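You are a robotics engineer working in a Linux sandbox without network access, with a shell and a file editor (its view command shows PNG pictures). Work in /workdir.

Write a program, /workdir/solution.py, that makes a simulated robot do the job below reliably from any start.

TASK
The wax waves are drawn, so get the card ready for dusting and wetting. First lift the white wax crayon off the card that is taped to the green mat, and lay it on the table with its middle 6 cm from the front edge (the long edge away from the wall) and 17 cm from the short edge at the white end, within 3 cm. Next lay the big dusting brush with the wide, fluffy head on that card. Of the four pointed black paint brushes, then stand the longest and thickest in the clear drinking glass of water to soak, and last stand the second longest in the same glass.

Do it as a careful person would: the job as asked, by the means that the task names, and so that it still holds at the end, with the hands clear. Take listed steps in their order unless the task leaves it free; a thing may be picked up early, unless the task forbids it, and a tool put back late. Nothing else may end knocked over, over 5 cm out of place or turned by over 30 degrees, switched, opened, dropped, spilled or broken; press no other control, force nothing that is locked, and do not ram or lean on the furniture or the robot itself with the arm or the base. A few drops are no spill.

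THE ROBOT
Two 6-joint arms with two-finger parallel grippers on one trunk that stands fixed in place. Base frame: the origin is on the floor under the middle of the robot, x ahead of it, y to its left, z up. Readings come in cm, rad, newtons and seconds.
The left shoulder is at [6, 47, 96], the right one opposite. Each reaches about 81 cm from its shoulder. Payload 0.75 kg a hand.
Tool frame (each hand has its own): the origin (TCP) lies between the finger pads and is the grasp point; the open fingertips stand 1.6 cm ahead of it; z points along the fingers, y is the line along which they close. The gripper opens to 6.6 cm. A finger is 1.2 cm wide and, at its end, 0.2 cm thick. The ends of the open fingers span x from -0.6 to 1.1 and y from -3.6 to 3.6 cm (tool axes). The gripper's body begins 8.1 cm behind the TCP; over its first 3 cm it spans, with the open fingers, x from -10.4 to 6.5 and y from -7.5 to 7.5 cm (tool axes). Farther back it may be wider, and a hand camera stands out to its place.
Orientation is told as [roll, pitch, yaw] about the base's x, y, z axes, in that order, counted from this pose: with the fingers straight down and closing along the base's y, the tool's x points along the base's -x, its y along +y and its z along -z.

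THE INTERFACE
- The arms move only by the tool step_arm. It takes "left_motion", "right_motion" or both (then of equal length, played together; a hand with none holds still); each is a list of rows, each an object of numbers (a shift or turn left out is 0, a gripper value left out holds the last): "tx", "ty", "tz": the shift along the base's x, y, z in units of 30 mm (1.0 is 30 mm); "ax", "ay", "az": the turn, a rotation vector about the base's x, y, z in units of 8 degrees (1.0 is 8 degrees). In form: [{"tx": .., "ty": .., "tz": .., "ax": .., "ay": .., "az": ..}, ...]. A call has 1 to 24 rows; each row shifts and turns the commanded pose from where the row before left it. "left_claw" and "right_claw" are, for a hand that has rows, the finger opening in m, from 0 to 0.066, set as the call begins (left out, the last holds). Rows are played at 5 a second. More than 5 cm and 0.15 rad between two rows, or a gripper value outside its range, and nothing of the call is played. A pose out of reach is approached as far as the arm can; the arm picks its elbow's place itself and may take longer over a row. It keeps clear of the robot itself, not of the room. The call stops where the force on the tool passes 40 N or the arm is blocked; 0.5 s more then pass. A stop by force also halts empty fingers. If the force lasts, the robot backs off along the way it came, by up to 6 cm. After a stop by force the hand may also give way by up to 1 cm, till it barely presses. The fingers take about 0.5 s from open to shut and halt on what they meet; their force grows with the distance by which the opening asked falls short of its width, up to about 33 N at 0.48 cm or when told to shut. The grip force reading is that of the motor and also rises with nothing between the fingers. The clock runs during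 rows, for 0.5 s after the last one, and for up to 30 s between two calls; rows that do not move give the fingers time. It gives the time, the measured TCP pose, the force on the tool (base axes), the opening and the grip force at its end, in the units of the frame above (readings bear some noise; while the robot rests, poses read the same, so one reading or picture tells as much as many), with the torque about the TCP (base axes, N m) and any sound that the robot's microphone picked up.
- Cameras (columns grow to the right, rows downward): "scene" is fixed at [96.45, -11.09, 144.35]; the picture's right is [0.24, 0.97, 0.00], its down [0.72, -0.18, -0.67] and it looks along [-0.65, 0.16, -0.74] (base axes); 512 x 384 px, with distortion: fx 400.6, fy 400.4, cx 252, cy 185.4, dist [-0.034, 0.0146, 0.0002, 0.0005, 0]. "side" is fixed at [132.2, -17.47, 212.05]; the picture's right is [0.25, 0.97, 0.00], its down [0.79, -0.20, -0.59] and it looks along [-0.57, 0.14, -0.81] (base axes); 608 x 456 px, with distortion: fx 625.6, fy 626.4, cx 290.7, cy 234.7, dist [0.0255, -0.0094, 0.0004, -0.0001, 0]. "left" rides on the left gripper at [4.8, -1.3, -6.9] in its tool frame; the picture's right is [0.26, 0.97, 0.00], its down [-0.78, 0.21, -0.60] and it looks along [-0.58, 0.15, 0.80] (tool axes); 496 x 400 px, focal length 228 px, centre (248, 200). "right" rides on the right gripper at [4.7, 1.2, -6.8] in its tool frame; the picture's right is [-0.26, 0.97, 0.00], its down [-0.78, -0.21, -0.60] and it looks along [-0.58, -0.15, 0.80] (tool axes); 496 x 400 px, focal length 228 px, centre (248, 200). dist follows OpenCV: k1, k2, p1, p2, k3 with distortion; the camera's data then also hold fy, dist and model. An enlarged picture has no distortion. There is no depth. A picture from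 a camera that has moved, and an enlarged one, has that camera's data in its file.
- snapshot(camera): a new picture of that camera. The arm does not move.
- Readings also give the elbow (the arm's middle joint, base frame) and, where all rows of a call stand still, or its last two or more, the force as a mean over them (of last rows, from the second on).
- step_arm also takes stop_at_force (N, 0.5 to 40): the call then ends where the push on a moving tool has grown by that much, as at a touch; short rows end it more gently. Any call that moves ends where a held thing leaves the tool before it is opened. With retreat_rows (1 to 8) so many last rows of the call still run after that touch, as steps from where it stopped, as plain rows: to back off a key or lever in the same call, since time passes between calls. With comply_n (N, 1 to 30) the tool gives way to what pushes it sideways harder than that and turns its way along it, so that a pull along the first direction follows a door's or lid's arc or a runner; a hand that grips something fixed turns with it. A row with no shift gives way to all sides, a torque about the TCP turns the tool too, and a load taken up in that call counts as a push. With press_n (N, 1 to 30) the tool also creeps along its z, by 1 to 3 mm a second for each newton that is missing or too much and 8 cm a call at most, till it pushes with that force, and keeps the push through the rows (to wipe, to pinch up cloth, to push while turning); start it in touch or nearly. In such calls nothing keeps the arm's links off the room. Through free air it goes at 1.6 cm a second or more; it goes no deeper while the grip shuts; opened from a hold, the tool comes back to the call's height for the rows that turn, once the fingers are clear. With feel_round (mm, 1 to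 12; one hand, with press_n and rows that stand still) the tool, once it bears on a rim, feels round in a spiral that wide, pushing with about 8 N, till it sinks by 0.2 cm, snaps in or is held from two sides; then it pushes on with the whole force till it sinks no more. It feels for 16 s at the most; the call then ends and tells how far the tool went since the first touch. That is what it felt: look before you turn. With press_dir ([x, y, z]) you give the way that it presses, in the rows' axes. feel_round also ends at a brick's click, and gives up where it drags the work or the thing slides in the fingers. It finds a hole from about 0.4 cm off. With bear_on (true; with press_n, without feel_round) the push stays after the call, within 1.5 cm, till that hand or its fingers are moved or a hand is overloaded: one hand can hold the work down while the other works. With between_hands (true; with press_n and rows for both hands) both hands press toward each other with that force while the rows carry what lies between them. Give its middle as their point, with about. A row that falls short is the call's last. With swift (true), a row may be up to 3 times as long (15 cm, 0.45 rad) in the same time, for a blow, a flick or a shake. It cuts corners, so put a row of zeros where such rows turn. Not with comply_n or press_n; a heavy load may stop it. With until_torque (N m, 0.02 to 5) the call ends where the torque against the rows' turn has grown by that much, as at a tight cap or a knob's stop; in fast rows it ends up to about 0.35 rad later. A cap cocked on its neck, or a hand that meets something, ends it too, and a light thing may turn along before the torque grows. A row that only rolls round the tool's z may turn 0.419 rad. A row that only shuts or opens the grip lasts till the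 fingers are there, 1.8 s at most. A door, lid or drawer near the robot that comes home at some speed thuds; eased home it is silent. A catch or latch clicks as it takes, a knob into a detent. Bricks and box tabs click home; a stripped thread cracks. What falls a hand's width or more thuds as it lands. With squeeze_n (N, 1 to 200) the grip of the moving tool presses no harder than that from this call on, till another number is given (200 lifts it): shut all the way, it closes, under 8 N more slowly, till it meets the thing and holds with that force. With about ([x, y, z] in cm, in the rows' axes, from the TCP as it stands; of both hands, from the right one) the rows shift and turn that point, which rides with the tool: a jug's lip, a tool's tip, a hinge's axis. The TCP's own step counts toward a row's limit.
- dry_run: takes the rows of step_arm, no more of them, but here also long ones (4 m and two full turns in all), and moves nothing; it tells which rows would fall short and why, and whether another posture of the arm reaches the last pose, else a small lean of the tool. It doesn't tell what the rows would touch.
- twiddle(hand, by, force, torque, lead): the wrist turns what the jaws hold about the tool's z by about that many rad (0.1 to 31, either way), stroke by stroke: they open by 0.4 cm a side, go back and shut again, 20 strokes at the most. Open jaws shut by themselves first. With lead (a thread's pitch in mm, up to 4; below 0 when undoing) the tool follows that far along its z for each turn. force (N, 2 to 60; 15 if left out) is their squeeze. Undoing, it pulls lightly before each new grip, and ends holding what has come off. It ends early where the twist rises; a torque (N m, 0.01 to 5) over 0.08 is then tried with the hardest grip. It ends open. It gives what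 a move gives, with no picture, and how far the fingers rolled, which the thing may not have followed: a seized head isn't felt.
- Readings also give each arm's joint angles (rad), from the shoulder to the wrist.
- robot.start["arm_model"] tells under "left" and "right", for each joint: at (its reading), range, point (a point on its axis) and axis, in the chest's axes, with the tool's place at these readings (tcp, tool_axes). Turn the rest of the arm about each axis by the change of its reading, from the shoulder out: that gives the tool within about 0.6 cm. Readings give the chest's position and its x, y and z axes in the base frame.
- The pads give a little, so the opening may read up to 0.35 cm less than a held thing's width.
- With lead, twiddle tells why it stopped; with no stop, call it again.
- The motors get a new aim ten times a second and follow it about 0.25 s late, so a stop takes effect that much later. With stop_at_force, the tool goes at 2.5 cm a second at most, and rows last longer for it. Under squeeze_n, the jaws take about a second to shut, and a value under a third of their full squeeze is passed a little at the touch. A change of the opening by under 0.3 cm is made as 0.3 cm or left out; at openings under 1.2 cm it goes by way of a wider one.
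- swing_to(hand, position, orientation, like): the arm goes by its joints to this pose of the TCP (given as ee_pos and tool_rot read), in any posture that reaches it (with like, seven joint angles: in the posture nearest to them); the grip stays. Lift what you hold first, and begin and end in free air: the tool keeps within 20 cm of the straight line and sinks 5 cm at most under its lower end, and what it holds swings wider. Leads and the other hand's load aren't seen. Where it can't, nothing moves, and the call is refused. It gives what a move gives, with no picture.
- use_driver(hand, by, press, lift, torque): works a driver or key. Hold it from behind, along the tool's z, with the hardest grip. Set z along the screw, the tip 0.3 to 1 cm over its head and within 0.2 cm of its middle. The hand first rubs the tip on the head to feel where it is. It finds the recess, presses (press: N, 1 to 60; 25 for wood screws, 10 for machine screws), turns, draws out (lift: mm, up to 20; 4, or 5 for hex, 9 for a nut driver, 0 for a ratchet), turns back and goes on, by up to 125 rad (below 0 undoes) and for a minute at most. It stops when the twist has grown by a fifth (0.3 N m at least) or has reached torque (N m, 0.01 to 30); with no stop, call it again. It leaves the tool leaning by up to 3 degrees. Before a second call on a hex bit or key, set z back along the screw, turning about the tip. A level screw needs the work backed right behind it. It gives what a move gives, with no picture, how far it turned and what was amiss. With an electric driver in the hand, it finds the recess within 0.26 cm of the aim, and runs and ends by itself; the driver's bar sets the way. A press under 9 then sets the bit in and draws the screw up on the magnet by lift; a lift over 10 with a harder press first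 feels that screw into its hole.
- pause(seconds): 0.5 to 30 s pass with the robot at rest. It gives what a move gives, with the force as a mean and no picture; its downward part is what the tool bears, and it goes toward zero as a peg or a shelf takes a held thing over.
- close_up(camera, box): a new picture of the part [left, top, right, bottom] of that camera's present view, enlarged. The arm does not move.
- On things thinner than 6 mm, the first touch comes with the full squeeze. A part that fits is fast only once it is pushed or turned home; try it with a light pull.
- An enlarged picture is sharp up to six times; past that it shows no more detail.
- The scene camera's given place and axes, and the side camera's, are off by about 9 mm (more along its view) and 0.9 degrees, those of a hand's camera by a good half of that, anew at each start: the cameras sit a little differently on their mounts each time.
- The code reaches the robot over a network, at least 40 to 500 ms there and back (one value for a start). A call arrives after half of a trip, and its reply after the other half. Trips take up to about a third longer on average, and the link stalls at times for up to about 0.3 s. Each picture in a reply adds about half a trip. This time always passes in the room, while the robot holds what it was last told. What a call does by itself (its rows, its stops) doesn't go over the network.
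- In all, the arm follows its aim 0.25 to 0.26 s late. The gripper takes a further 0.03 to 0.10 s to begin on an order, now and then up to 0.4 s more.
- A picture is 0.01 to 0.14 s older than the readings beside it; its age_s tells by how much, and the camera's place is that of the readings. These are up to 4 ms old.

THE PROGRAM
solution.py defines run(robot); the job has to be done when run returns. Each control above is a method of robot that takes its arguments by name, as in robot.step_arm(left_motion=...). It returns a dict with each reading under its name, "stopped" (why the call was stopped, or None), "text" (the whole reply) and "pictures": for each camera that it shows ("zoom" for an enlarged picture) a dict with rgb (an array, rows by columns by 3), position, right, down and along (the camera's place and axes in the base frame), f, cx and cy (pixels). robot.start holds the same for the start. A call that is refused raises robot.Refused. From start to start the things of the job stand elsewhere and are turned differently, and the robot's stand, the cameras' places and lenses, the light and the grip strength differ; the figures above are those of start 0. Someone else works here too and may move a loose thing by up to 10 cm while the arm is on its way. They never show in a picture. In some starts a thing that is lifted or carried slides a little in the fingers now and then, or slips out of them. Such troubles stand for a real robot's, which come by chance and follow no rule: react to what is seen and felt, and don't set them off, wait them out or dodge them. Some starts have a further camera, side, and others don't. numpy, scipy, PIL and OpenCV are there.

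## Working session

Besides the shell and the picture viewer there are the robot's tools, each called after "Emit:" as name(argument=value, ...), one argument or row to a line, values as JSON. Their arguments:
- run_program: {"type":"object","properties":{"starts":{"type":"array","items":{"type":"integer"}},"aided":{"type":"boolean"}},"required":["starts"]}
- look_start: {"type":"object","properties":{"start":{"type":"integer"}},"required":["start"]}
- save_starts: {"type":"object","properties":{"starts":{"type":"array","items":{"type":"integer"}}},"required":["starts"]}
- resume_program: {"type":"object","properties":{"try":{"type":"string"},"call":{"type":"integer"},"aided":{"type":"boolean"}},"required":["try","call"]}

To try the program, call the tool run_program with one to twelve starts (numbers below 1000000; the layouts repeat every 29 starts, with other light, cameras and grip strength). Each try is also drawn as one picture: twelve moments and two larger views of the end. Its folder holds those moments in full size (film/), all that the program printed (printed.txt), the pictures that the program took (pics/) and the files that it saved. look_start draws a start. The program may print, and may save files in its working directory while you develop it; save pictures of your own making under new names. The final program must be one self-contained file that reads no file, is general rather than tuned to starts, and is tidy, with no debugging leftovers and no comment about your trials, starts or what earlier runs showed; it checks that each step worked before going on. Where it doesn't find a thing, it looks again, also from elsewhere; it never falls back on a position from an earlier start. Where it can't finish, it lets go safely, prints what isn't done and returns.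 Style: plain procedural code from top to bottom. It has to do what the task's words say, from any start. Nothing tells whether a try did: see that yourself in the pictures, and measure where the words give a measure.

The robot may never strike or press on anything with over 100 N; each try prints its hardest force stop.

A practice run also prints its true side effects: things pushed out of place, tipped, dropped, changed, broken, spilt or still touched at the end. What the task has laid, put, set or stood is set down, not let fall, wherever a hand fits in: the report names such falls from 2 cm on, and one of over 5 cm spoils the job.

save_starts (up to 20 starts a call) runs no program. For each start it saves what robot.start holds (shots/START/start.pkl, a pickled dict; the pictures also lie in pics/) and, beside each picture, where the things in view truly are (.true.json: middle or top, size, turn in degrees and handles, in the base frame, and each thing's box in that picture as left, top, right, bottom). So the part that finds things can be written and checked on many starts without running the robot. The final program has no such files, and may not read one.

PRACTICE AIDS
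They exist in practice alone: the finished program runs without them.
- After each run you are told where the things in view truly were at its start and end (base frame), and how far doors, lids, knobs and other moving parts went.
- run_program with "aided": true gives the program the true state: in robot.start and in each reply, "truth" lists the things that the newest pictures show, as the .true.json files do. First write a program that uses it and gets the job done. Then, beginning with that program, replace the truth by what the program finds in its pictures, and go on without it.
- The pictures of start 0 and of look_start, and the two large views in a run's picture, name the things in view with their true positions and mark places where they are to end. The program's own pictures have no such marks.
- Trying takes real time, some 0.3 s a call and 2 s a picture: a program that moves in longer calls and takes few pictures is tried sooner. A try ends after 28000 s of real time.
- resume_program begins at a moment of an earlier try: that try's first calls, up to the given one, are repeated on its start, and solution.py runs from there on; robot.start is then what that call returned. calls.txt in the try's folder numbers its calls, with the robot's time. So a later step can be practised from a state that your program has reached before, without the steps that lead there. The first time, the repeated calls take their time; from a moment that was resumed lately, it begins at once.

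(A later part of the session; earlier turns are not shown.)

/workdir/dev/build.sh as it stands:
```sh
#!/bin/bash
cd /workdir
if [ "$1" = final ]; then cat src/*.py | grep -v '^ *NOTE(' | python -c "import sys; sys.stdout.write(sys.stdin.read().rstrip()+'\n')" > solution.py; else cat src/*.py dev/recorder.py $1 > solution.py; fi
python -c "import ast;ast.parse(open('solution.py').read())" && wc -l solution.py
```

```bash
cd /workdir && sed -n 1400,1700p solution.py
```

```text
            world.calibration[SITE] = site
            if calibrate_on_site(world, view):
                break
    else:
        raise Trouble("the table with the green mat was not found")
    earlier = {hand: [] for hand in HANDS}
    for hand in HANDS:
        on_fingers, on_site = False, 0
        for place in [(24, 10, 0), (34, 14, 0), (20, 8, 0), (34, 14, 0), (24, 22, 0), (30, 16, 0)]:
            inspect(world, [hand], on_table(world, place), earlier)
            view = take_view(world, hand)
            on_fingers = on_fingers or calibrate_on_fingers(world, view)
            on_site += calibrate_on_site(world, view)
            if on_fingers and on_site >= 4:
                break
        watch(world, hand, work_area(world))


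def mat_evidence(world, view, numbers):
    """For places and turns of the mat: the shares of its outline that show green just inside, and that show at all."""
    sides = zip(MAT_CORNERS, np.roll(MAT_CORNERS, -1, 0))
    outline = np.concatenate([edge_marks(start, end, 9)[:, 0] for start, end in sides])
    rings = outline * (1 + np.outer([-2.0, -0.8, 1.2], 1 / np.r_[MAT_SIZE, 1]))[:, None]
    mats = table_frame(world.calibration) @ frame(turn_about(2, numbers[:, 2]), numbers * [1, 1, 0])
    index = pixel_index(view, project(view, carry(mats[:, None], rings)))
    green, shown = is_green(cv2.blur(view.rgb, (2, 2)))[index], ~view.hidden[index].any(1)
    return (green[:, :2].any(1) & ~green[:, 2] & shown).mean(-1), shown.mean(-1)


def follow_mat(world, view):
    """The mat lies loose. If its border doesn't show where it was, search for it in a wider view."""
    world.covariance[MAT, MAT] += np.array([0.6, 0.6, 0.03]) ** 2
    score, shown = np.ravel(mat_evidence(world, view, world.calibration[None, MAT]))
    if score >= 0.7 * shown:
        return
    wide = take_view(world, view.camera, carry(mat_frame(world.calibration), 2.5 * MAT_CORNERS))
    shifts = np.arange(-12, 12.1, 0.6)
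    trials = world.calibration[MAT] + grid(shifts, shifts, np.arange(-0.84, 0.85, 0.06))
    scores, shown = np.concatenate([mat_evidence(world, wide, part) for part in np.array_split(trials, 10)], -1)
    best = np.argmax(scores + 0.3 * (1 - shown))
    if scores[best] > max(0.7 * shown[best], 0.3):
        world.calibration[MAT] = trials[best]
        calibrate_on_site(world, wide)


def look(world, cameras, points):
    """New views of these points, each set right by the table's edges where they show."""
    views = [take_view(world, camera, points) for camera in cameras]
    for view in views:
        if view.camera == "scene":
            follow_mat(world, view)
        calibrate_on_site(world, view)
        add_channels(world, view)
    return views


def look_in_glass(world, brushes, earlier):
    """Which of these paint brushes a look from over the glass shows standing in it."""
    points = world.things[GLASS][:3, 3] + grid([0], [0], [1, 5, 9, 13, 17])
    if soaking(world):
        points = np.concatenate([rod_points(world.things[name], np.arange(-10, 11, 4)) for name in soaking(world)])
    hand, found = inspect(world, HANDS, points, earlier), set()
    view = look(world, [hand], None)[0]
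    for name in (THICK, MEDIUM):
        pose = search_standing(world, view, name) if name in brushes | soaking(world) else None
        if pose is not None:
            world.things[name] = pose
            found.add(name)
    watch(world, hand, work_area(world))
    return found


def look_round(world):
    """Find all things with the hands parked, look from elsewhere for any that don't show, and tell what is missing."""
    area, earlier, in_glass = work_area(world), {hand: [] for hand in HANDS}, soaking(world)
    park(world, area)
    missing = update_things(world, look(world, CAMERAS, area), set(THINGS) - in_glass) | in_glass
    for place in [(12, 12, 0), (36, 16, 0), (16, 36, 0), (24, 8, 0), (40, 34, 0)]:
        if missing & world.handled & {THICK, MEDIUM}:
            missing -= look_in_glass(world, missing & world.handled, earlier)
        if not missing:
            break
        hand = inspect(world, HANDS, on_table(world, place), earlier)
        missing = update_things(world, look(world, ["scene", hand], None), missing)
        watch(world, hand, area)
    return missing


def look_again(world, hands, wanted):
    """Look while a hand is at work. Returns whether nothing has moved and the wanted things show, and the last view."""
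    before, mat = dict(world.things), mat_frame(world.calibration)
    views = look(world, ["scene"], work_area(world)) + look(world, hands, None)
    for view in views if world.load else ():
        strike_out(view, world.load.name, held_pose(world))
    missing = update_things(world, views, wanted)
    shifts = [pose_change(before.get(name, pose), pose) for name, pose in world.things.items()]
    shifts.append(pose_change(mat, mat_frame(world.calibration)))
    return not missing and set(before) == set(world.things) and max(shifts) < 1.8, views[-1]


def measure_hold(world, views):
    """Find how far the held brush has slid and swung in the fingers from all views together."""
    load = world.load
    tool = tool_pose(world, load.hand)
    hinge = frame(np.eye(3), rod_points(load.hold, [np.linalg.inv(load.hold)[0, 3]])[0])
    slides, swings = grid(np.arange(-6, 6.1, 0.75), np.arange(-0.7, 0.71, 0.05)).T
    for count in (30, 60):
        slid = shifted(load.hold, np.outer(slides, load.hold[:3, 0]))
        holds = turned(hinge, 1, swings) @ np.linalg.inv(hinge) @ slid
        scores = sum(raised_evidence(view, load.name, tool @ holds, count)[0] for view in views)
        best = np.argmax(scores - 0.03 * np.abs(slides) - 0.3 * np.abs(swings))
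        slides, swings = grid(slides[best] + 0.25 * np.arange(-3, 4), swings[best] + 0.015 * np.arange(-4, 5)).T
    if scores[best] > RAISED_FIT:
        load.hold = holds[best]


# ---------------------------------------------------------------- the steps

def is_holding(world):
    load = world.load
    return load is not None and opening(world, load.hand) > 0.15 and world.reading[load.hand + "_grip_force"] > 5


def held_pose(world):
    return tool_pose(world, world.load.hand) @ world.load.hold


def check_load(world):
    if not is_holding(world):
        raise Trouble("the %s has left the fingers" % world.load.name)


def approach(world, name):
    """Bring an open hand over the rod and see from there exactly where it lies."""
    plan, before = plan_grip(world, name), world.things[name]
    travel(world, plan.hand, backed_off(grip_poses(world, name, plan.grip[None])[0][0], HOVER))
    unchanged, view = look_again(world, [plan.hand], {name})
    if not unchanged:
        raise Trouble("something has moved while the hand was on its way")
    place_view(world, view)
    fit = fit_rod(view, name, world.things[name])
    pose = fit.pose if fit.quality > WEAK_FIT else world.things[name]
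    if name != CRAYON:  # a brush's ends hardly show from here, so its place on its line is kept
        pose = shifted(pose, dot((before - pose)[:3, 3], pose[:3, 0]) * pose[:3, 0])
    world.things[name] = pose
    return plan


def pick_up(world, name):
    """Take the rod with the finger tips lightly on the table, and lift it."""
    plan = approach(world, name)
    hand, width = plan.hand, grip_width(name, plan.grip[0])
    pose, hold = np.concatenate(grip_poses(world, name, plan.grip[None]))
    set_opening(world, hand, width + GRIP_PLAY, 1)
    slide(world, hand, backed_off(pose, [4, 1.8]))
    if not look_again(world, [hand], set())[0]:
        raise Trouble("something has moved while the hand was coming down")
    slide(world, hand, shifted(pose, np.outer([0.7, -PRESS], UP)))
    if abs(plan.grip[2]) < 0.2:  # a hand that leans sideways has to sink on while its lower finger draws in
        ease(world, hand)
    set_opening(world, hand, width + 0.55, squeeze_n=SQUEEZE)
    set_opening(world, hand, 0)
    too_high = dot((pose - tool_pose(world, hand))[:3, 3], pose[:3, 2]) > 0.7
    if too_high or not 0.62 * width < opening(world, hand) < width + 0.25:
        set_opening(world, hand, width + GRIP_PLAY)
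        del world.things[name]
        raise Trouble("the fingers did not close on the %s" % name)
    world.load = SimpleNamespace(hand=hand, name=name, hold=hold, origin=world.things.pop(name))
    world.handled.add(name)
    world.set_down.discard(name)
    slide(world, hand, [backed_off(pose, HOVER)], pressing=True)
    check_load(world)


def release(world):
    """Open the fingers a little, let the rod come to rest between them and draw the hand back."""
    hand, name = world.load.hand, world.load.name
    pose = tool_pose(world, hand)
    world.things[name], world.load = held_pose(world), None
    ease(world, hand)
    set_opening(world, hand, opening(world, hand) + RELEASE_PLAY, 5)
    slide(world, hand, [backed_off(pose, HOVER)], pressing=True)


def plan_way_down(world, near=None):
    """The tool's pose with the held rod at its goal, and the shift to where the way down to it begins."""
    load = world.load
    rod, _ = plan_delivery(world, load.hand, load.name, load.hold, near)
    if rod is None:
        raise Trouble("the %s can't be brought to its place" % load.name)
    return rod @ np.linalg.inv(load.hold), entry_shifts(load.name, rod)


def lower(world, pose, shift):
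    """Bring the held rod down to its place. If things move meanwhile, go back up and return False."""
    hand, in_glass = world.load.hand, world.load.name in (THICK, MEDIUM)
    watchers, wanted = (HANDS, {GLASS}) if in_glass else ([hand], set())
    for shares in ([1, 0.7], [0.3]) if in_glass else ([1, 0.4],):
        slide(world, hand, [shifted(pose, share * shift) for share in shares])
        if not look_again(world, watchers, wanted)[0]:
            slide(world, hand, [shifted(pose, shift)])
            return False
    slide(world, hand, [shifted(pose, 0 if in_glass else -PRESS * UP)])
    check_load(world)
    return True


def deliver(world):
    """Carry the held rod to over its place, look again from there, set it down and let go."""
    load = world.load
    pose, shift = plan_way_down(world)
    for _ in range(6):
        travel(world, load.hand, shifted(pose, shift))
        check_load(world)
        points = rod_points(shifted(pose, shift) @ load.hold, np.linspace(-12, 12, 7))
        if load.name in (THICK, MEDIUM):
            watch(world, other_hand(load.hand), np.r_[points, carry(world.things[GLASS], [2 * UP, 6 * UP, 9 * UP])])
            look_again(world, HANDS, {GLASS})
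            measure_hold(world, look(world, ["scene", other_hand(load.hand)], points))
        else:
            look_again(world, [other_hand(load.hand)], set())
        pose, shift = plan_way_down(world, read_angles(world, load.hand))
        ends = rod_points(np.array([shifted(pose, shift) @ load.hold, held_pose(world)]), [-10, 10])
        if np.abs(ends[0] - ends[1]).max() < 3 and lower(world, pose, shift):
            world.set_down.add(load.name)
            return release(world)
    raise Trouble("the place for the %s keeps changing" % load.name)


def lay_back(world):
    """Lift the held rod clear and bring it back to where it lay, or, failing that, down where it is."""
    load = world.load
    pose = load.origin @ np.linalg.inv(load.hold)
    try:
        if is_upright(held_pose(world)):
            depth = table_height(world) + GLASS_HEIGHT + 3 - rod_balls(load.name, held_pose(world))[:, 2].min()
            slide(world, load.hand, [shifted(tool_pose(world, load.hand), max(depth, 0) * UP)])
        travel(world, load.hand, backed_off(pose, HOVER))
        slide(world, load.hand, backed_off(pose, [2, -PRESS]))
    except Trouble:
        poses = shifted(tool_pose(world, load.hand), -np.arange(0, 60, 0.2)[:, None] * UP)
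        balls = np.concatenate([arm_balls(world.arms[load.hand], poses, opening(world, load.hand)),
                                rod_balls(load.name, poses @ load.hold)], 1)
        if is_holding(world):
            slide(world, load.hand, [poses[np.argmax(gaps(world, load.hand, balls) < 0)]])


def recover(world):
    """Lay down what is still held after a trouble, and lift the hands clear."""
    if is_holding(world):
        lay_back(world)
    if is_holding(world):
        release(world)
    world.load = None
    for hand in HANDS:
        if gaps(world, hand, present_balls(world, hand)[:2 * len(FINGER_BALLS)]) < 2.5:
            slide(world, hand, [backed_off(tool_pose(world, hand), HOVER)])


def is_done(world, name):
    """Whether the thing is at its place. What has merely fallen there is to be taken up and laid down properly."""
    pose = world.things[name]
    if name in (THICK, MEDIUM):
        return is_upright(pose)
    if name not in world.set_down:
        return False
    if name == CRAYON:
        return crayon_miss(world, pose) < CRAYON_TOLERANCE + (0.4 if DUSTER in world.handled else -0.15)
    places = seen_from(mat_frame(world.calibration), rod_points(pose, [-1, 4]))
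    return np.all(np.abs(places[:, :2]) < np.divide(CARD_SIZE, 2) - 1)


def run(robot):
    world = SimpleNamespace(
        robot=robot, reading=robot.start, arms={hand: describe_arm(robot.start, hand) for hand in HANDS},
        calibration=np.zeros(len(CALIBRATION_SPREAD)), covariance=np.diag(CALIBRATION_SPREAD ** 2), whites={},
        leads={hand: np.zeros(6) for hand in HANDS}, aims={}, things={}, handled=set(), set_down=set(), load=None)
    world.calibration[2] = USUAL_TABLE_HEIGHT
    open_steps, missing, surveyed = list(STEPS), set(), False
    for attempt in range(ATTEMPTS + 2):
        try:
            recover(world)
            if not surveyed:
                survey(world)
                surveyed = True
            missing = look_round(world)
            open_steps = [name for name in STEPS if name not in world.things or not is_done(world, name)]
            if not open_steps or attempt >= ATTEMPTS:
                break
            lost = missing & {open_steps[0]} or {GLASS} - set(world.things)
            if lost:
                print("The %s was not found." % lost.pop())
                break
            pick_up(world, open_steps[0])
            deliver(world)
        except (Trouble, robot.Refused) as trouble:
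            print("Trying again, as %s." % trouble)
    for name, step in STEPS.items():
        print("%s: %s." % ("Not done" if name in open_steps else "Not confirmed" if name in missing else "Done", step))
```

```bash
cd /workdir && cp solution.py dev/final_v1.py && md5sum solution.py && df -h /workdir | tail -1
```

```text
eafbaedc8143e5793e7a678ae84504fa  solution.py
/dev/vda        252G  6.6G   75G   9% /
```

Emit:
run_program(
  starts=[1001,2017,3040,4063],
)

```text
start 1001: the program ran to its end; ended at 284 s after 182 calls; force stops 0; side effects: none; picture: runs/036_start1001/film.png
truly, at the start (base frame, cm): white wax crayon middle [60.6, -7.0, 76.7], turned 124.0 degrees; front of the craft table top [85.2, -35.0, 76.0], turned -45.0 degrees; soft dusting brush middle [49.5, -1.4, 77.0], turned 45.0 degrees; watercolour card middle [62.0, -7.2, 76.2], turned -45.0 degrees; thick paint brush middle [53.1, 14.8, 76.6], turned -45.0 degrees; brush glass top [36.6, 15.4, 77.2], turned -107.0 degrees; medium paint brush middle [45.9, 4.0, 76.4], turned -135.0 degrees; brush glass middle [36.6, 15.4, 80.6], turned -107.0 degrees; bottom-edge tape strip middle [57.1, -12.0, 76.2], turned -45.0 degrees; left-edge tape strip middle [58.3, -3.2, 76.3], turned -135.0 degrees; small craft mat middle [62.2, -7.1, 76.1], turned -45.0 degrees; right-edge tape strip middle [66.0, -10.9, 76.3], turned -134.0 degrees
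truly, at the end (base frame, cm): white wax crayon middle [39.1, 1.9, 76.4], turned 39.0 degrees; front of the craft table top [85.2, -35.0, 76.0], turned -45.0 degrees; soft dusting brush middle [60.2, -9.2, 77.2], turned 45.0 degrees; watercolour card middle [61.3, -7.4, 76.2], turned -45.0 degrees; thick paint brush middle [33.1, 14.4, 86.2], turned 18.0 degrees; brush glass top [36.6, 15.4, 77.2], turned -107.0 degrees; medium paint brush middle [39.3, 14.0, 85.2], turned 165.0 degrees; brush glass middle [36.6, 15.4, 80.6], turned -107.0 degrees
Done: lay the white crayon near the table's front edge.
Done: lay the dusting brush on the card.
Done: stand the longest paint brush in the glass.
Done: stand the second longest paint brush in the glass.

start 2017: the program ran to its end; ended at 326 s after 191 calls; force stops 0; side effects: none; picture: runs/036_start2017/film.png
truly, at the start (base frame, cm): white wax crayon middle [60.6, -7.0, 76.7], turned 124.0 degrees; front of the craft table top [85.2, -35.0, 76.0], turned -45.0 degrees; soft dusting brush middle [50.5, 0.4, 77.0], turned 52.0 degrees; watercolour card middle [62.0, -7.2, 76.2], turned -45.0 degrees; thick paint brush middle [53.1, 14.8, 76.6], turned -45.0 degrees; brush glass top [33.9, 10.9, 77.2], turned -128.0 degrees; medium paint brush middle [41.1, 3.5, 76.4], turned 66.0 degrees; brush glass middle [33.9, 10.9, 80.6], turned -128.0 degrees; bottom-edge tape strip middle [57.1, -12.0, 76.2], turned -45.0 degrees; left-edge tape strip middle [58.3, -3.2, 76.3], turned -135.0 degrees; small craft mat middle [62.2, -7.1, 76.1], turned -45.0 degrees; right-edge tape strip middle [66.0, -10.9, 76.3], turned -134.0 degrees; top-edge tape strip middle [66.9, -2.3, 76.2], turned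 -45.0 degrees; flat greeting card middle [64.3, 19.1, 76.0], turned -48.0 degrees
truly, at the end (base frame, cm): white wax crayon middle [37.3, 1.9, 76.4], turned 70.0 degrees; soft dusting brush middle [60.2, -8.9, 77.2], turned 45.0 degrees; watercolour card middle [61.3, -7.9, 76.2], turned -45.0 degrees; thick paint brush middle [33.6, 14.5, 86.2], turned -80.0 degrees; brush glass top [33.9, 10.9, 77.2], turned -128.0 degrees; medium paint brush middle [36.3, 8.9, 85.2], turned 152.0 degrees; brush glass middle [33.9, 10.9, 80.6], turned -128.0 degrees; wiping cloth middle [41.8, 67.0, 88.3], its own corners [[27.5, 67.3, 88.3], [41.0, 52.9, 88.3], [55.5, 66.5, 88.4], [42.0, 80.9, 88.3]], 100% lying open
Trying again, as something has moved while the hand was on its way.
Done: lay the white crayon near the table's front edge.
Done: lay the dusting brush on the card.
Done: stand the longest paint brush in the glass.
Done: stand the second longest paint brush in the glass.

start 3040: the program ran to its end; ended at 367 s after 186 calls; force stops 0; side effects: none; picture: runs/036_start3040/film.png
truly, at the start (base frame, cm): white wax crayon middle [37.9, -17.8, 76.7], turned 79.0 degrees; front of the craft table top [35.5, -55.0, 76.0], turned -90.0 degrees; soft dusting brush middle [29.7, -5.0, 77.0], turned -5.0 degrees; watercolour card middle [38.8, -18.9, 76.2], turned -90.0 degrees; thick paint brush middle [48.0, 2.9, 76.6], turned -90.0 degrees; brush glass top [29.8, 15.8, 77.2], turned 16.0 degrees; medium paint brush middle [29.4, 4.3, 76.4], turned -2.0 degrees; brush glass middle [29.8, 15.8, 80.6], turned 16.0 degrees; right-edge tape strip middle [38.9, -24.4, 76.3], turned -180.0 degrees; bottom-edge tape strip middle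 [31.8, -18.9, 76.2], turned -90.0 degrees; small craft mat middle [39.0, -19.0, 76.1], turned -90.0 degrees; left-edge tape strip middle [39.0, -13.5, 76.3], turned 180.0 degrees; top-edge tape strip middle [45.7, -18.9, 76.2], turned -90.0 degrees; practice card middle [61.0, -16.0, 76.0], turned -86.0 degrees; fine paint brush middle [62.2, -32.7, 76.3], turned 4.0 degrees; flat greeting card middle [59.0, -2.0, 76.0], turned -93.0 degrees
truly, at the end (base frame, cm): white wax crayon middle [28.1, 1.7, 76.4], turned 0.0 degrees; front of the craft table top [35.5, -55.0, 76.0], turned -90.0 degrees; soft dusting brush middle [38.4, -18.8, 77.2], turned 0.0 degrees; watercolour card middle [39.6, -19.0, 76.2], turned -90.0 degrees; thick paint brush middle [31.8, 18.9, 86.2], turned -122.0 degrees; brush glass top [29.8, 15.8, 77.2], turned 16.0 degrees; medium paint brush middle [30.5, 12.8, 85.3], turned 120.0 degrees; brush glass middle [29.8, 15.8, 80.6], turned 16.0 degrees; bottom-edge tape strip middle [32.7, -18.9, 76.2], turned -90.0 degrees; right-edge tape strip middle [39.8, -24.5, 76.3], turned -179.0 degrees; small craft mat middle [39.8, -19.1, 76.1], turned -90.0 degrees
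Done: lay the white crayon near the table's front edge.
Done: lay the dusting brush on the card.
Done: stand the longest paint brush in the glass.
Done: stand the second longest paint brush in the glass.

start 4063: the program ran to its end; ended at 297 s after 184 calls; force stops 0; side effects: none; picture: runs/036_start4063/film.png
truly, at the start (base frame, cm): white wax crayon middle [60.6, -7.0, 76.7], turned 124.0 degrees; front of the craft table top [85.2, -35.0, 76.0], turned -45.0 degrees; soft dusting brush middle [49.5, -1.4, 77.0], turned 45.0 degrees; watercolour card middle [62.0, -7.2, 76.2], turned -45.0 degrees; thick paint brush middle [53.1, 14.8, 76.6], turned -45.0 degrees; brush glass top [38.3, 14.7, 77.2], turned 54.0 degrees; medium paint brush middle [40.9, 5.7, 76.4], turned 49.0 degrees; brush glass middle [38.3, 14.7, 80.6], turned 54.0 degrees
truly, at the end (base frame, cm): white wax crayon middle [40.2, 0.5, 76.4], turned 50.0 degrees; front of the craft table top [85.2, -35.0, 76.0], turned -45.0 degrees; soft dusting brush middle [59.7, -9.3, 77.3], turned 44.0 degrees; watercolour card middle [61.1, -7.5, 76.2], turned -45.0 degrees; thick paint brush middle [39.3, 18.2, 86.2], turned -105.0 degrees; brush glass top [38.3, 14.7, 77.2], turned 54.0 degrees; medium paint brush middle [38.4, 11.6, 85.2], turned 109.0 degrees; brush glass middle [38.3, 14.7, 80.6], turned 54.0 degrees
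Done: lay the white crayon near the table's front edge.
Done: lay the dusting brush on the card.
Done: stand the longest paint brush in the glass.
Done: stand the second longest paint brush in the glass.
```

View /workdir/runs/036_start2017/film.png

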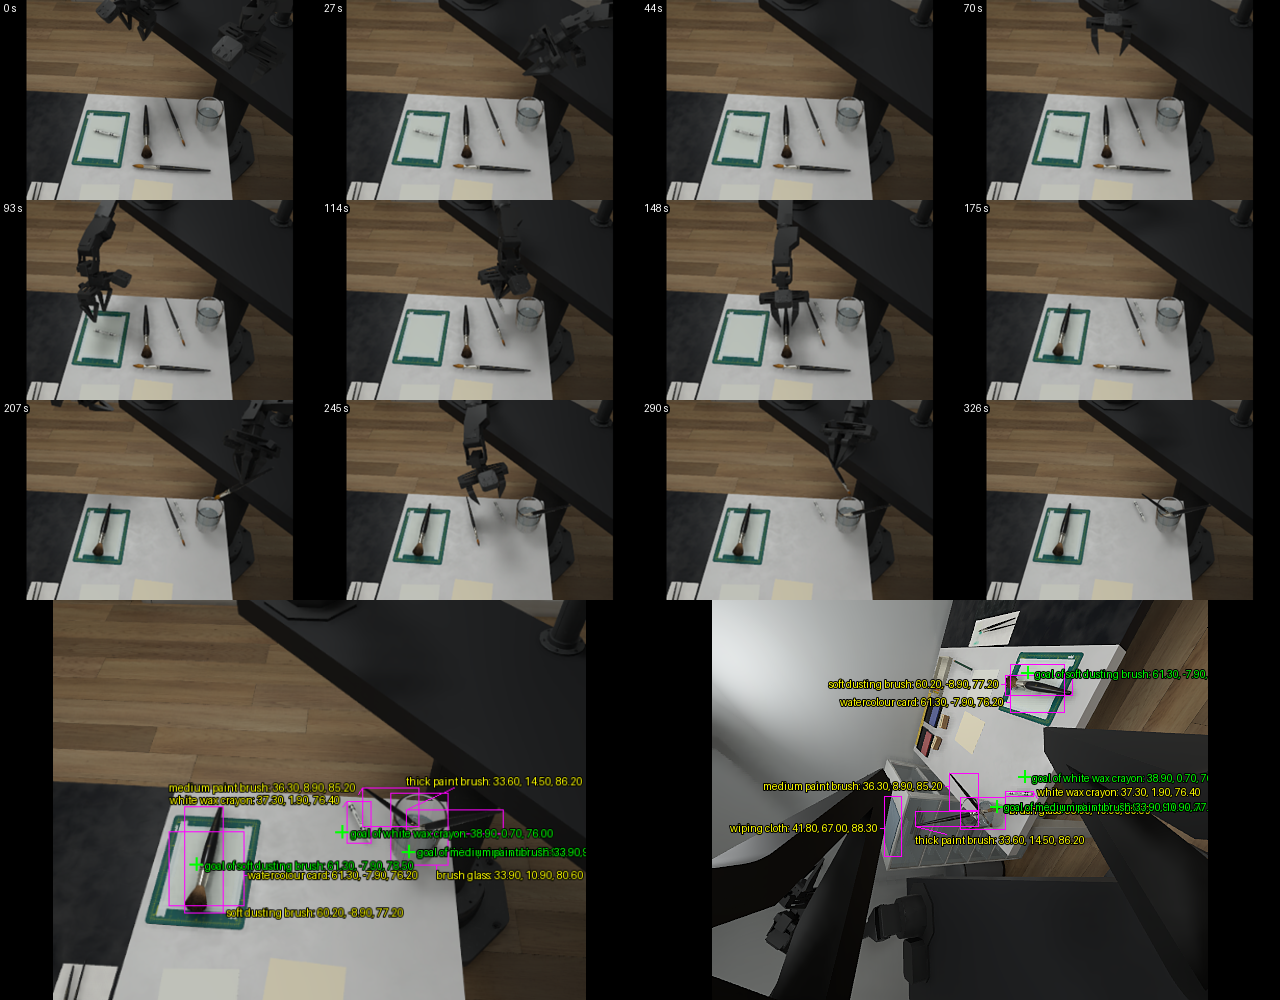

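Emit:
run_program(
  starts=[5003,6011,7020,8031],
)

```text
start 5003: the program ran to its end; ended at 343 s after 217 calls; force stops 0; side effects: none; picture: runs/037_start5003/film.png
truly, at the start (base frame, cm): white wax crayon middle [60.6, -7.0, 76.7], turned 124.0 degrees; front of the craft table top [85.2, -35.0, 76.0], turned -45.0 degrees; soft dusting brush middle [49.5, -1.4, 77.0], turned 45.0 degrees; watercolour card middle [62.0, -7.1, 76.2], turned -45.0 degrees; thick paint brush middle [53.1, 14.8, 76.6], turned -45.0 degrees; brush glass top [36.6, 15.4, 77.2], turned -107.0 degrees; medium paint brush middle [45.9, 4.1, 76.4], turned -135.0 degrees; brush glass middle [36.6, 15.4, 80.6], turned -107.0 degrees; bottom-edge tape strip middle [57.1, -12.0, 76.2], turned -45.0 degrees; left-edge tape strip middle [58.3, -3.2, 76.3], turned -135.0 degrees; small craft mat middle [62.2, -7.0, 76.1], turned -45.0 degrees; right-edge tape strip middle [66.0, -10.9, 76.3], turned -134.0 degrees; top-edge tape strip middle [66.9, -2.2, 76.2], turned -45.0 degrees; flat greeting card middle [64.3, 19.1, 76.0], turned -48.0 degrees
truly, at the end (base frame, cm): white wax crayon middle [39.0, 2.0, 76.4], turned 48.0 degrees; front of the craft table top [85.2, -35.0, 76.0], turned -45.0 degrees; soft dusting brush middle [60.2, -9.0, 77.2], turned 44.0 degrees; watercolour card middle [61.4, -7.2, 76.2], turned -46.0 degrees; thick paint brush middle [37.6, 19.0, 86.1], turned -106.0 degrees; brush glass top [36.6, 15.4, 77.2], turned -107.0 degrees; medium paint brush middle [37.2, 12.3, 85.2], turned 119.0 degrees; brush glass middle [36.6, 15.4, 80.6], turned -107.0 degrees; wiping cloth middle [41.8, 67.0, 88.3], its own corners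 [[27.4, 67.3, 88.3], [41.0, 53.0, 88.3], [55.5, 66.5, 88.4], [41.9, 80.9, 88.3]], 100% lying open
Trying again, as the left hand was stopped (stopped in row 5 (left hand): the held thing left the tool; the commanded pose is now the measured one).
Trying again, as something has moved while the hand was on its way.
Done: lay the white crayon near the table's front edge.
Done: lay the dusting brush on the card.
Done: stand the longest paint brush in the glass.
Done: stand the second longest paint brush in the glass.

start 6011: the program ran to its end; ended at 439 s after 211 calls; force stops 1, the hardest at 40 N; side effects: none; picture: runs/037_start6011/film.png
truly, at the start (base frame, cm): white wax crayon middle [37.9, -17.8, 76.7], turned 79.0 degrees; front of the craft table top [35.5, -55.0, 76.0], turned -90.0 degrees; soft dusting brush middle [34.0, -6.0, 77.0], turned 0.0 degrees; watercolour card middle [38.8, -18.9, 76.2], turned -90.0 degrees; thick paint brush middle [48.0, 2.9, 76.6], turned -90.0 degrees; brush glass top [40.2, 15.3, 77.2], turned -44.0 degrees; medium paint brush middle [31.5, 11.8, 76.4], turned -98.0 degrees; small craft mat middle [39.0, -19.0, 76.1], turned -90.0 degrees; right-edge tape strip middle [38.9, -24.4, 76.3], turned -180.0 degrees; bottom-edge tape strip middle [31.8, -18.9, 76.2], turned -90.0 degrees; left-edge tape strip middle [39.0, -13.5, 76.3], turned 180.0 degrees; brush glass middle [40.2, 15.3, 80.6], turned -44.0 degrees; top-edge tape strip middle [45.7, -18.9, 76.2], turned -90.0 degrees; practice card middle [61.0, -16.0, 76.0], turned -86.0 degrees; fine paint brush middle [62.2, -32.7, 76.3], turned 4.0 degrees; flat greeting card middle [59.0, -2.0, 76.0], turned -93.0 degrees
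truly, at the end (base frame, cm): white wax crayon middle [26.9, 3.2, 76.4], turned 90.0 degrees; front of the craft table top [35.5, -55.0, 76.0], turned -90.0 degrees; soft dusting brush middle [40.2, -19.0, 77.2], turned 180.0 degrees; watercolour card middle [39.2, -19.0, 76.2], turned -90.0 degrees; thick paint brush middle [43.6, 16.5, 86.2], turned -166.0 degrees; brush glass top [40.2, 15.3, 77.2], turned -44.0 degrees; medium paint brush middle [43.2, 14.8, 85.2], turned -175.0 degrees; brush glass middle [40.2, 15.3, 80.6], turned -44.0 degrees; bottom-edge tape strip middle [32.3, -19.0, 76.2], turned -90.0 degrees; right-edge tape strip middle [39.4, -24.5, 76.3], turned -180.0 degrees; small craft mat middle [39.4, -19.1, 76.1], turned -90.0 degrees
Trying again, as the left hand was stopped (stopped in row 21 (left hand): the held thing left the tool; the commanded pose is now the measured one).
Done: lay the white crayon near the table's front edge.
Done: lay the dusting brush on the card.
Done: stand the longest paint brush in the glass.
Done: stand the second longest paint brush in the glass.

start 7020: the program ran to its end; ended at 390 s after 228 calls; force stops 0; side effects: none; picture: runs/037_start7020/film.png
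truly, at the start (base frame, cm): white wax crayon middle [37.9, -17.8, 76.7], turned 79.0 degrees; front of the craft table top [35.5, -55.0, 76.0], turned -90.0 degrees; soft dusting brush middle [34.0, -6.0, 77.0], turned 0.0 degrees; watercolour card middle [38.8, -18.9, 76.2], turned -90.0 degrees; thick paint brush middle [48.1, 6.3, 76.6], turned 4.0 degrees; brush glass top [42.5, 15.7, 77.2], turned -175.0 degrees; medium paint brush middle [31.2, 7.0, 76.4], turned 72.0 degrees; brush glass middle [42.5, 15.7, 80.6], turned -175.0 degrees; bottom-edge tape strip middle [31.8, -18.9, 76.2], turned -90.0 degrees; left-edge tape strip middle [39.0, -13.5, 76.3], turned 180.0 degrees; small craft mat middle [39.0, -19.0, 76.1], turned -90.0 degrees; right-edge tape strip middle [38.9, -24.4, 76.3], turned -180.0 degrees; top-edge tape strip middle [45.7, -18.9, 76.2], turned -90.0 degrees; flat greeting card middle [59.0, -2.0, 76.0], turned -93.0 degrees; practice card middle [61.0, -16.0, 76.0], turned -86.0 degrees; fine paint brush middle [62.2, -32.7, 76.3], turned 4.0 degrees
truly, at the end (base frame, cm): white wax crayon middle [26.8, 3.9, 76.4], turned 69.0 degrees; soft dusting brush middle [38.1, -19.2, 77.2], turned 0.0 degrees; watercolour card middle [39.6, -19.0, 76.2], turned -90.0 degrees; thick paint brush middle [46.0, 14.7, 86.2], turned 165.0 degrees; brush glass top [42.5, 15.7, 77.2], turned -175.0 degrees; medium paint brush middle [39.4, 15.5, 85.3], turned -15.0 degrees; brush glass middle [42.5, 15.7, 80.6], turned -175.0 degrees; bottom-edge tape strip middle [32.6, -19.0, 76.2], turned -90.0 degrees; right-edge tape strip middle [39.8, -24.5, 76.3], turned -179.0 degrees; small craft mat middle [39.8, -19.1, 76.1], turned -90.0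 degrees
Trying again, as the right hand was stopped (stopped in row 9 (right hand): the held thing left the tool; the commanded pose is now the measured one).
Trying again, as something has moved while the hand was coming down.
Done: lay the white crayon near the table's front edge.
Done: lay the dusting brush on the card.
Done: stand the longest paint brush in the glass.
Done: stand the second longest paint brush in the glass.

start 8031: the program ran to its end; ended at 343 s after 191 calls; force stops 0; side effects: none; picture: runs/037_start8031/film.png
truly, at the start (base frame, cm): white wax crayon middle [37.9, -17.8, 76.7], turned 79.0 degrees; front of the craft table top [35.5, -55.0, 76.0], turned -90.0 degrees; soft dusting brush middle [29.1, -7.2, 77.0], turned -7.0 degrees; watercolour card middle [38.8, -18.9, 76.2], turned -90.0 degrees; thick paint brush middle [48.7, 4.1, 76.6], turned 87.0 degrees; brush glass top [28.8, 16.4, 77.2], turned -175.0 degrees; medium paint brush middle [35.1, 2.2, 76.4], turned 23.0 degrees; brush glass middle [28.8, 16.4, 80.6], turned -175.0 degrees; bottom-edge tape strip middle [31.8, -18.9, 76.2], turned -90.0 degrees; left-edge tape strip middle [39.0, -13.5, 76.3], turned 180.0 degrees; small craft mat middle [39.0, -19.0, 76.1], turned -90.0 degrees; right-edge tape strip middle [38.9, -24.4, 76.3], turned -179.0 degrees; top-edge tape strip middle [45.7, -18.9, 76.2], turned -90.0 degrees; flat greeting card middle [59.0, -2.0, 76.0], turned -93.0 degrees
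truly, at the end (base frame, cm): white wax crayon middle [28.4, 3.2, 76.4], turned 29.0 degrees; soft dusting brush middle [41.3, -18.9, 77.2], turned 180.0 degrees; watercolour card middle [39.8, -18.5, 76.2], turned -90.0 degrees; thick paint brush middle [25.7, 14.5, 86.1], turned 31.0 degrees; brush glass top [28.8, 16.4, 77.2], turned -175.0 degrees; medium paint brush middle [31.7, 15.2, 85.3], turned 137.0 degrees; brush glass middle [28.8, 16.4, 80.6], turned -175.0 degrees; bottom-edge tape strip middle [32.8, -18.5, 76.2], turned -90.0 degrees; right-edge tape strip middle [39.9, -24.0, 76.3], turned -179.0 degrees; small craft mat middle [40.0, -18.6, 76.1], turned -90.0 degrees
Done: lay the white crayon near the table's front edge.
Done: lay the dusting brush on the card.
Done: stand the longest paint brush in the glass.
Done: stand the second longest paint brush in the glass.
```

```bash
cd /workdir && ls runs/037_start6011 && cut -c1-220 runs/037_start6011/calls.txt | sed -n 1,215p | grep -n -i "stop\|force" | head -30; sed -n 1,5p runs/037_start6011/calls.txt | cut -c1-300
```

```text
calls.txt
film
film.png
pics
printed.txt
solution.py
1 2.7 s step_arm
2 6.3 s step_arm
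3 6.8 s close_up
4 11.3 s step_arm
5 11.8 s close_up
```

View /workdir/runs/037_start6011/film.png

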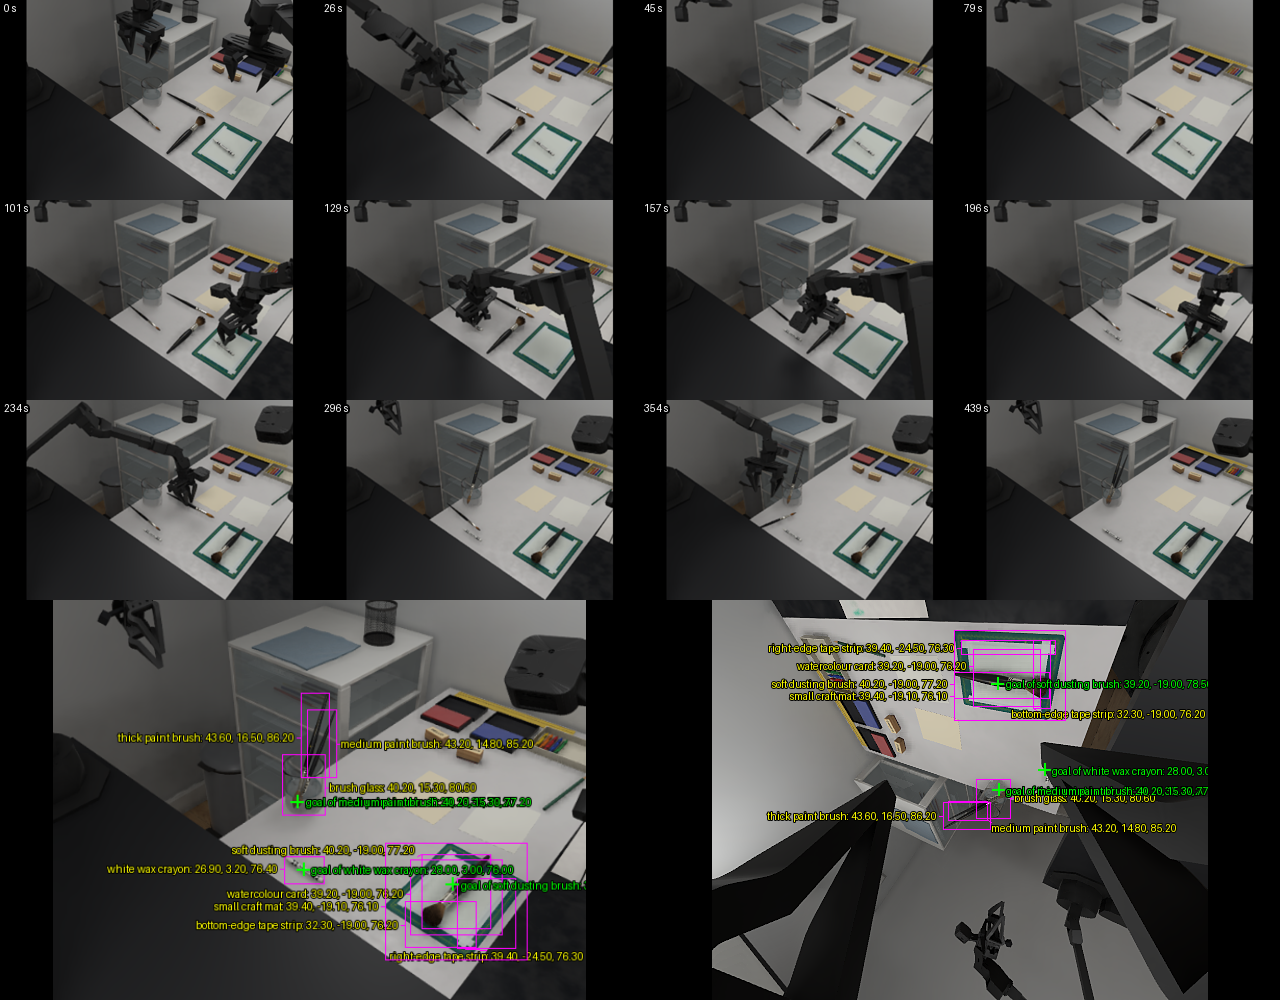

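```bash
cd /workdir && cat dev/recorder.py && cat dev/t36.py && dev/build.sh
```

```text
# ================================================================ development recorder
import pickle, time, traceback
LOG = dict(views=[], moves=[], notes=[], truth={})
np.set_printoptions(suppress=True, linewidth=200, precision=2)
_run, _make_view, _print = run, make_view, print
NOTES = open("notes.txt", "w")


def print(*words, **options):
    if "file" not in options:
        _print(*words, file=NOTES, flush=True)
    _print(*words, **options)


class Spy:
    def __init__(self, robot):
        self._robot, self.start, self.count, self.Refused = robot, robot.start, 0, robot.Refused
        self.note(robot.start)

    def note(self, reply):
        if reply.get("truth"):
            LOG["truth"] = {t["name"]: t for t in reply["truth"] if "centre" in t}

    def __getattr__(self, name):
        def call(**arguments):
            reply = getattr(self._robot, name)(**arguments)
            self.count += 1
            self.note(reply)
            if name not in ("close_up", "snapshot"):
                LOG["moves"].append(dict(call=self.count, name=name, arguments=arguments, reply={k: v for k, v in reply.items() if k != "pictures"}))
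                if reply.get("stopped"):
                    print("   call", self.count, "STOPPED", reply["stopped"])
            return reply
        return call


def flush(keep):
    for entry in LOG["views"][:len(LOG["views"]) - keep]:
        view = entry["view"]
        if not isinstance(view, dict):
            entry["view"] = {k: v for k, v in vars(view).items() if k in ("camera", "given", "focal", "centre", "angles", "pose")}
            entry["view"]["png"] = cv2.imencode(".png", view.rgb.astype(np.uint8))[1]


def make_view(world, camera, picture):
    view = _make_view(world, camera, picture)
    LOG["world"] = world
    LOG["views"].append(dict(call=world.robot.count, view=view, truth=LOG["truth"], reading={k: v for k, v in world.reading.items() if k != "pictures"},
                             calibration=world.calibration.copy(), covariance=world.covariance.copy(), things=dict(world.things),
                             load=world.load and SimpleNamespace(**vars(world.load))))
    flush(3)
    return view


TRUE_NAMES = {CRAYON: 'white wax crayon', DUSTER: 'soft dusting brush', THICK: 'thick paint brush', MEDIUM: 'medium paint brush', GLASS: 'brush glass'}


def against_truth(world, name, pose):
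    t = LOG["truth"].get(TRUE_NAMES[name])
    if t is None:
        return "at %s way %s" % (pose[:3, 3], pose[:3, 0])
    ref = [t for t in world.robot.start["truth"] if t["name"] in ('small craft mat', 'watercolour card')][0]
    A = abs(ref["yaw"] + 90) < 5
    true_table = frame(turn_about(2, np.radians(-90 if A else -45)), (22, 20, 76) if A else (22.63, 8.485, 76))
    mine = true_table @ np.linalg.inv(table_frame(world.calibration)) @ pose
    error = mine[:3, 3] - t["centre"] + (4.6 * UP if name == GLASS else 0)
    if name == GLASS:
        return "err %s" % error
    return "err(rod axes) %s yaw %.1f/%s pitch %.1f/%s" % (error @ mine[:3, :3], np.degrees(np.arctan2(mine[1, 0], mine[0, 0])), t.get("yaw"), np.degrees(np.arcsin(mine[2, 0])), t.get("tilt"))


def NOTE(world, *words, fit=None, name=None, all=False, quiet=False, **more):
    if quiet:
        return
    words = [round(float(w), 2) if isinstance(w, float) else w for w in words]
    if name:
        words += [name[:14], "none" if fit is None else "q %.2f shown %.2f %s" % (fit.quality, fit.shown, against_truth(world, name, fit.pose))]
    print("[%d v%d %.0fs]" % (world.robot.count, len(LOG["views"]), world.reading["clock"]), *words, file=NOTES, flush=True)
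    if all:
        for name, pose in world.things.items():
            print("      ", name[:14], against_truth(world, name, pose), file=NOTES, flush=True)


def run(robot):
    began = time.process_time()
    try:
        _run(Spy(robot))
    except Exception:
        print(traceback.format_exc())
    import resource
    print("cpu", round(time.process_time() - began, 1), "pictures", len(LOG["views"]), "MB", resource.getrusage(resource.RUSAGE_SELF).ru_maxrss // 1024)
    world = LOG.pop("world", None)
    flush(0)
    LOG["start"] = robot.start
    LOG["calibration"] = None if world is None else world.calibration
    pickle.dump(LOG, open("log.pkl", "wb"))
"""t36.py run from to: the moves"""
from logs import *
L=open_log(sys.argv[1])
for m in L['moves']:
    if int(sys.argv[2])<=m['call']<=int(sys.argv[3]):
        a=m['arguments']; h=[k for k in a if k.endswith('_motion')][0][:-7]; r=m['reply']
        d=np.array([[x.get(k,0) for k in ('tx','ty','tz')] for x in a[h+'_motion']]).sum(0)*3
        print(m['call'],h,len(a[h+'_motion']),d,a.get(h+'_claw'),'->',np.array(r[h+'_ee_pos']),np.array(r[h+'_ft_force']).round(0),r[h+'_gripper_width'],r[h+'_grip_force'],(r['stopped'] or '')[:60],r.get('sound',''))
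1813 solution.py
```

Emit:
run_program(
  starts=[6011],
)

```text
start 6011: the program ran to its end; ended at 468 s after 227 calls; force stops 0; side effects: none; picture: runs/038_start6011/film.png
truly, at the start (base frame, cm): white wax crayon middle [37.9, -17.8, 76.7], turned 79.0 degrees; front of the craft table top [35.5, -55.0, 76.0], turned -90.0 degrees; soft dusting brush middle [34.0, -6.0, 77.0], turned 0.0 degrees; watercolour card middle [38.8, -18.9, 76.2], turned -90.0 degrees; thick paint brush middle [48.0, 2.9, 76.6], turned -90.0 degrees; brush glass top [40.2, 15.3, 77.2], turned -44.0 degrees; medium paint brush middle [31.5, 11.8, 76.4], turned -98.0 degrees; small craft mat middle [39.0, -19.0, 76.1], turned -90.0 degrees; right-edge tape strip middle [38.9, -24.4, 76.3], turned -180.0 degrees; bottom-edge tape strip middle [31.8, -18.9, 76.2], turned -90.0 degrees; left-edge tape strip middle [39.0, -13.5, 76.3], turned 180.0 degrees; brush glass middle [40.2, 15.3, 80.6], turned -44.0 degrees; top-edge tape strip middle [45.7, -18.9, 76.2], turned -90.0 degrees; practice card middle [61.0, -16.0, 76.0], turned -86.0 degrees; fine paint brush middle [62.2, -32.7, 76.3], turned 4.0 degrees; flat greeting card middle [59.0, -2.0, 76.0], turned -93.0 degrees
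truly, at the end (base frame, cm): white wax crayon middle [27.3, 3.5, 76.4], turned 80.0 degrees; front of the craft table top [35.5, -55.0, 76.0], turned -90.0 degrees; soft dusting brush middle [38.0, -18.7, 77.2], turned -1.0 degrees; watercolour card middle [39.6, -18.4, 76.2], turned -90.0 degrees; thick paint brush middle [43.8, 14.7, 86.2], turned 166.0 degrees; brush glass top [40.2, 15.3, 77.2], turned -44.0 degrees; medium paint brush middle [42.9, 13.7, 85.2], turned 167.0 degrees; brush glass middle [40.2, 15.3, 80.6], turned -44.0 degrees; right-edge tape strip middle [39.7, -23.9, 76.3], turned -180.0 degrees; bottom-edge tape strip middle [32.6, -18.3, 76.2], turned -90.0 degrees; small craft mat middle [39.8, -18.5, 76.1], turned -90.0 degrees
Trying again, as something has moved while the hand was on its way.
Trying again, as the fingers did not close on the longest paint brush.
Done: lay the white crayon near the table's front edge.
Done: lay the dusting brush on the card.
Done: stand the longest paint brush in the glass.
Done: stand the second longest paint brush in the glass.
cpu 52.1 pictures 100 MB 446
```

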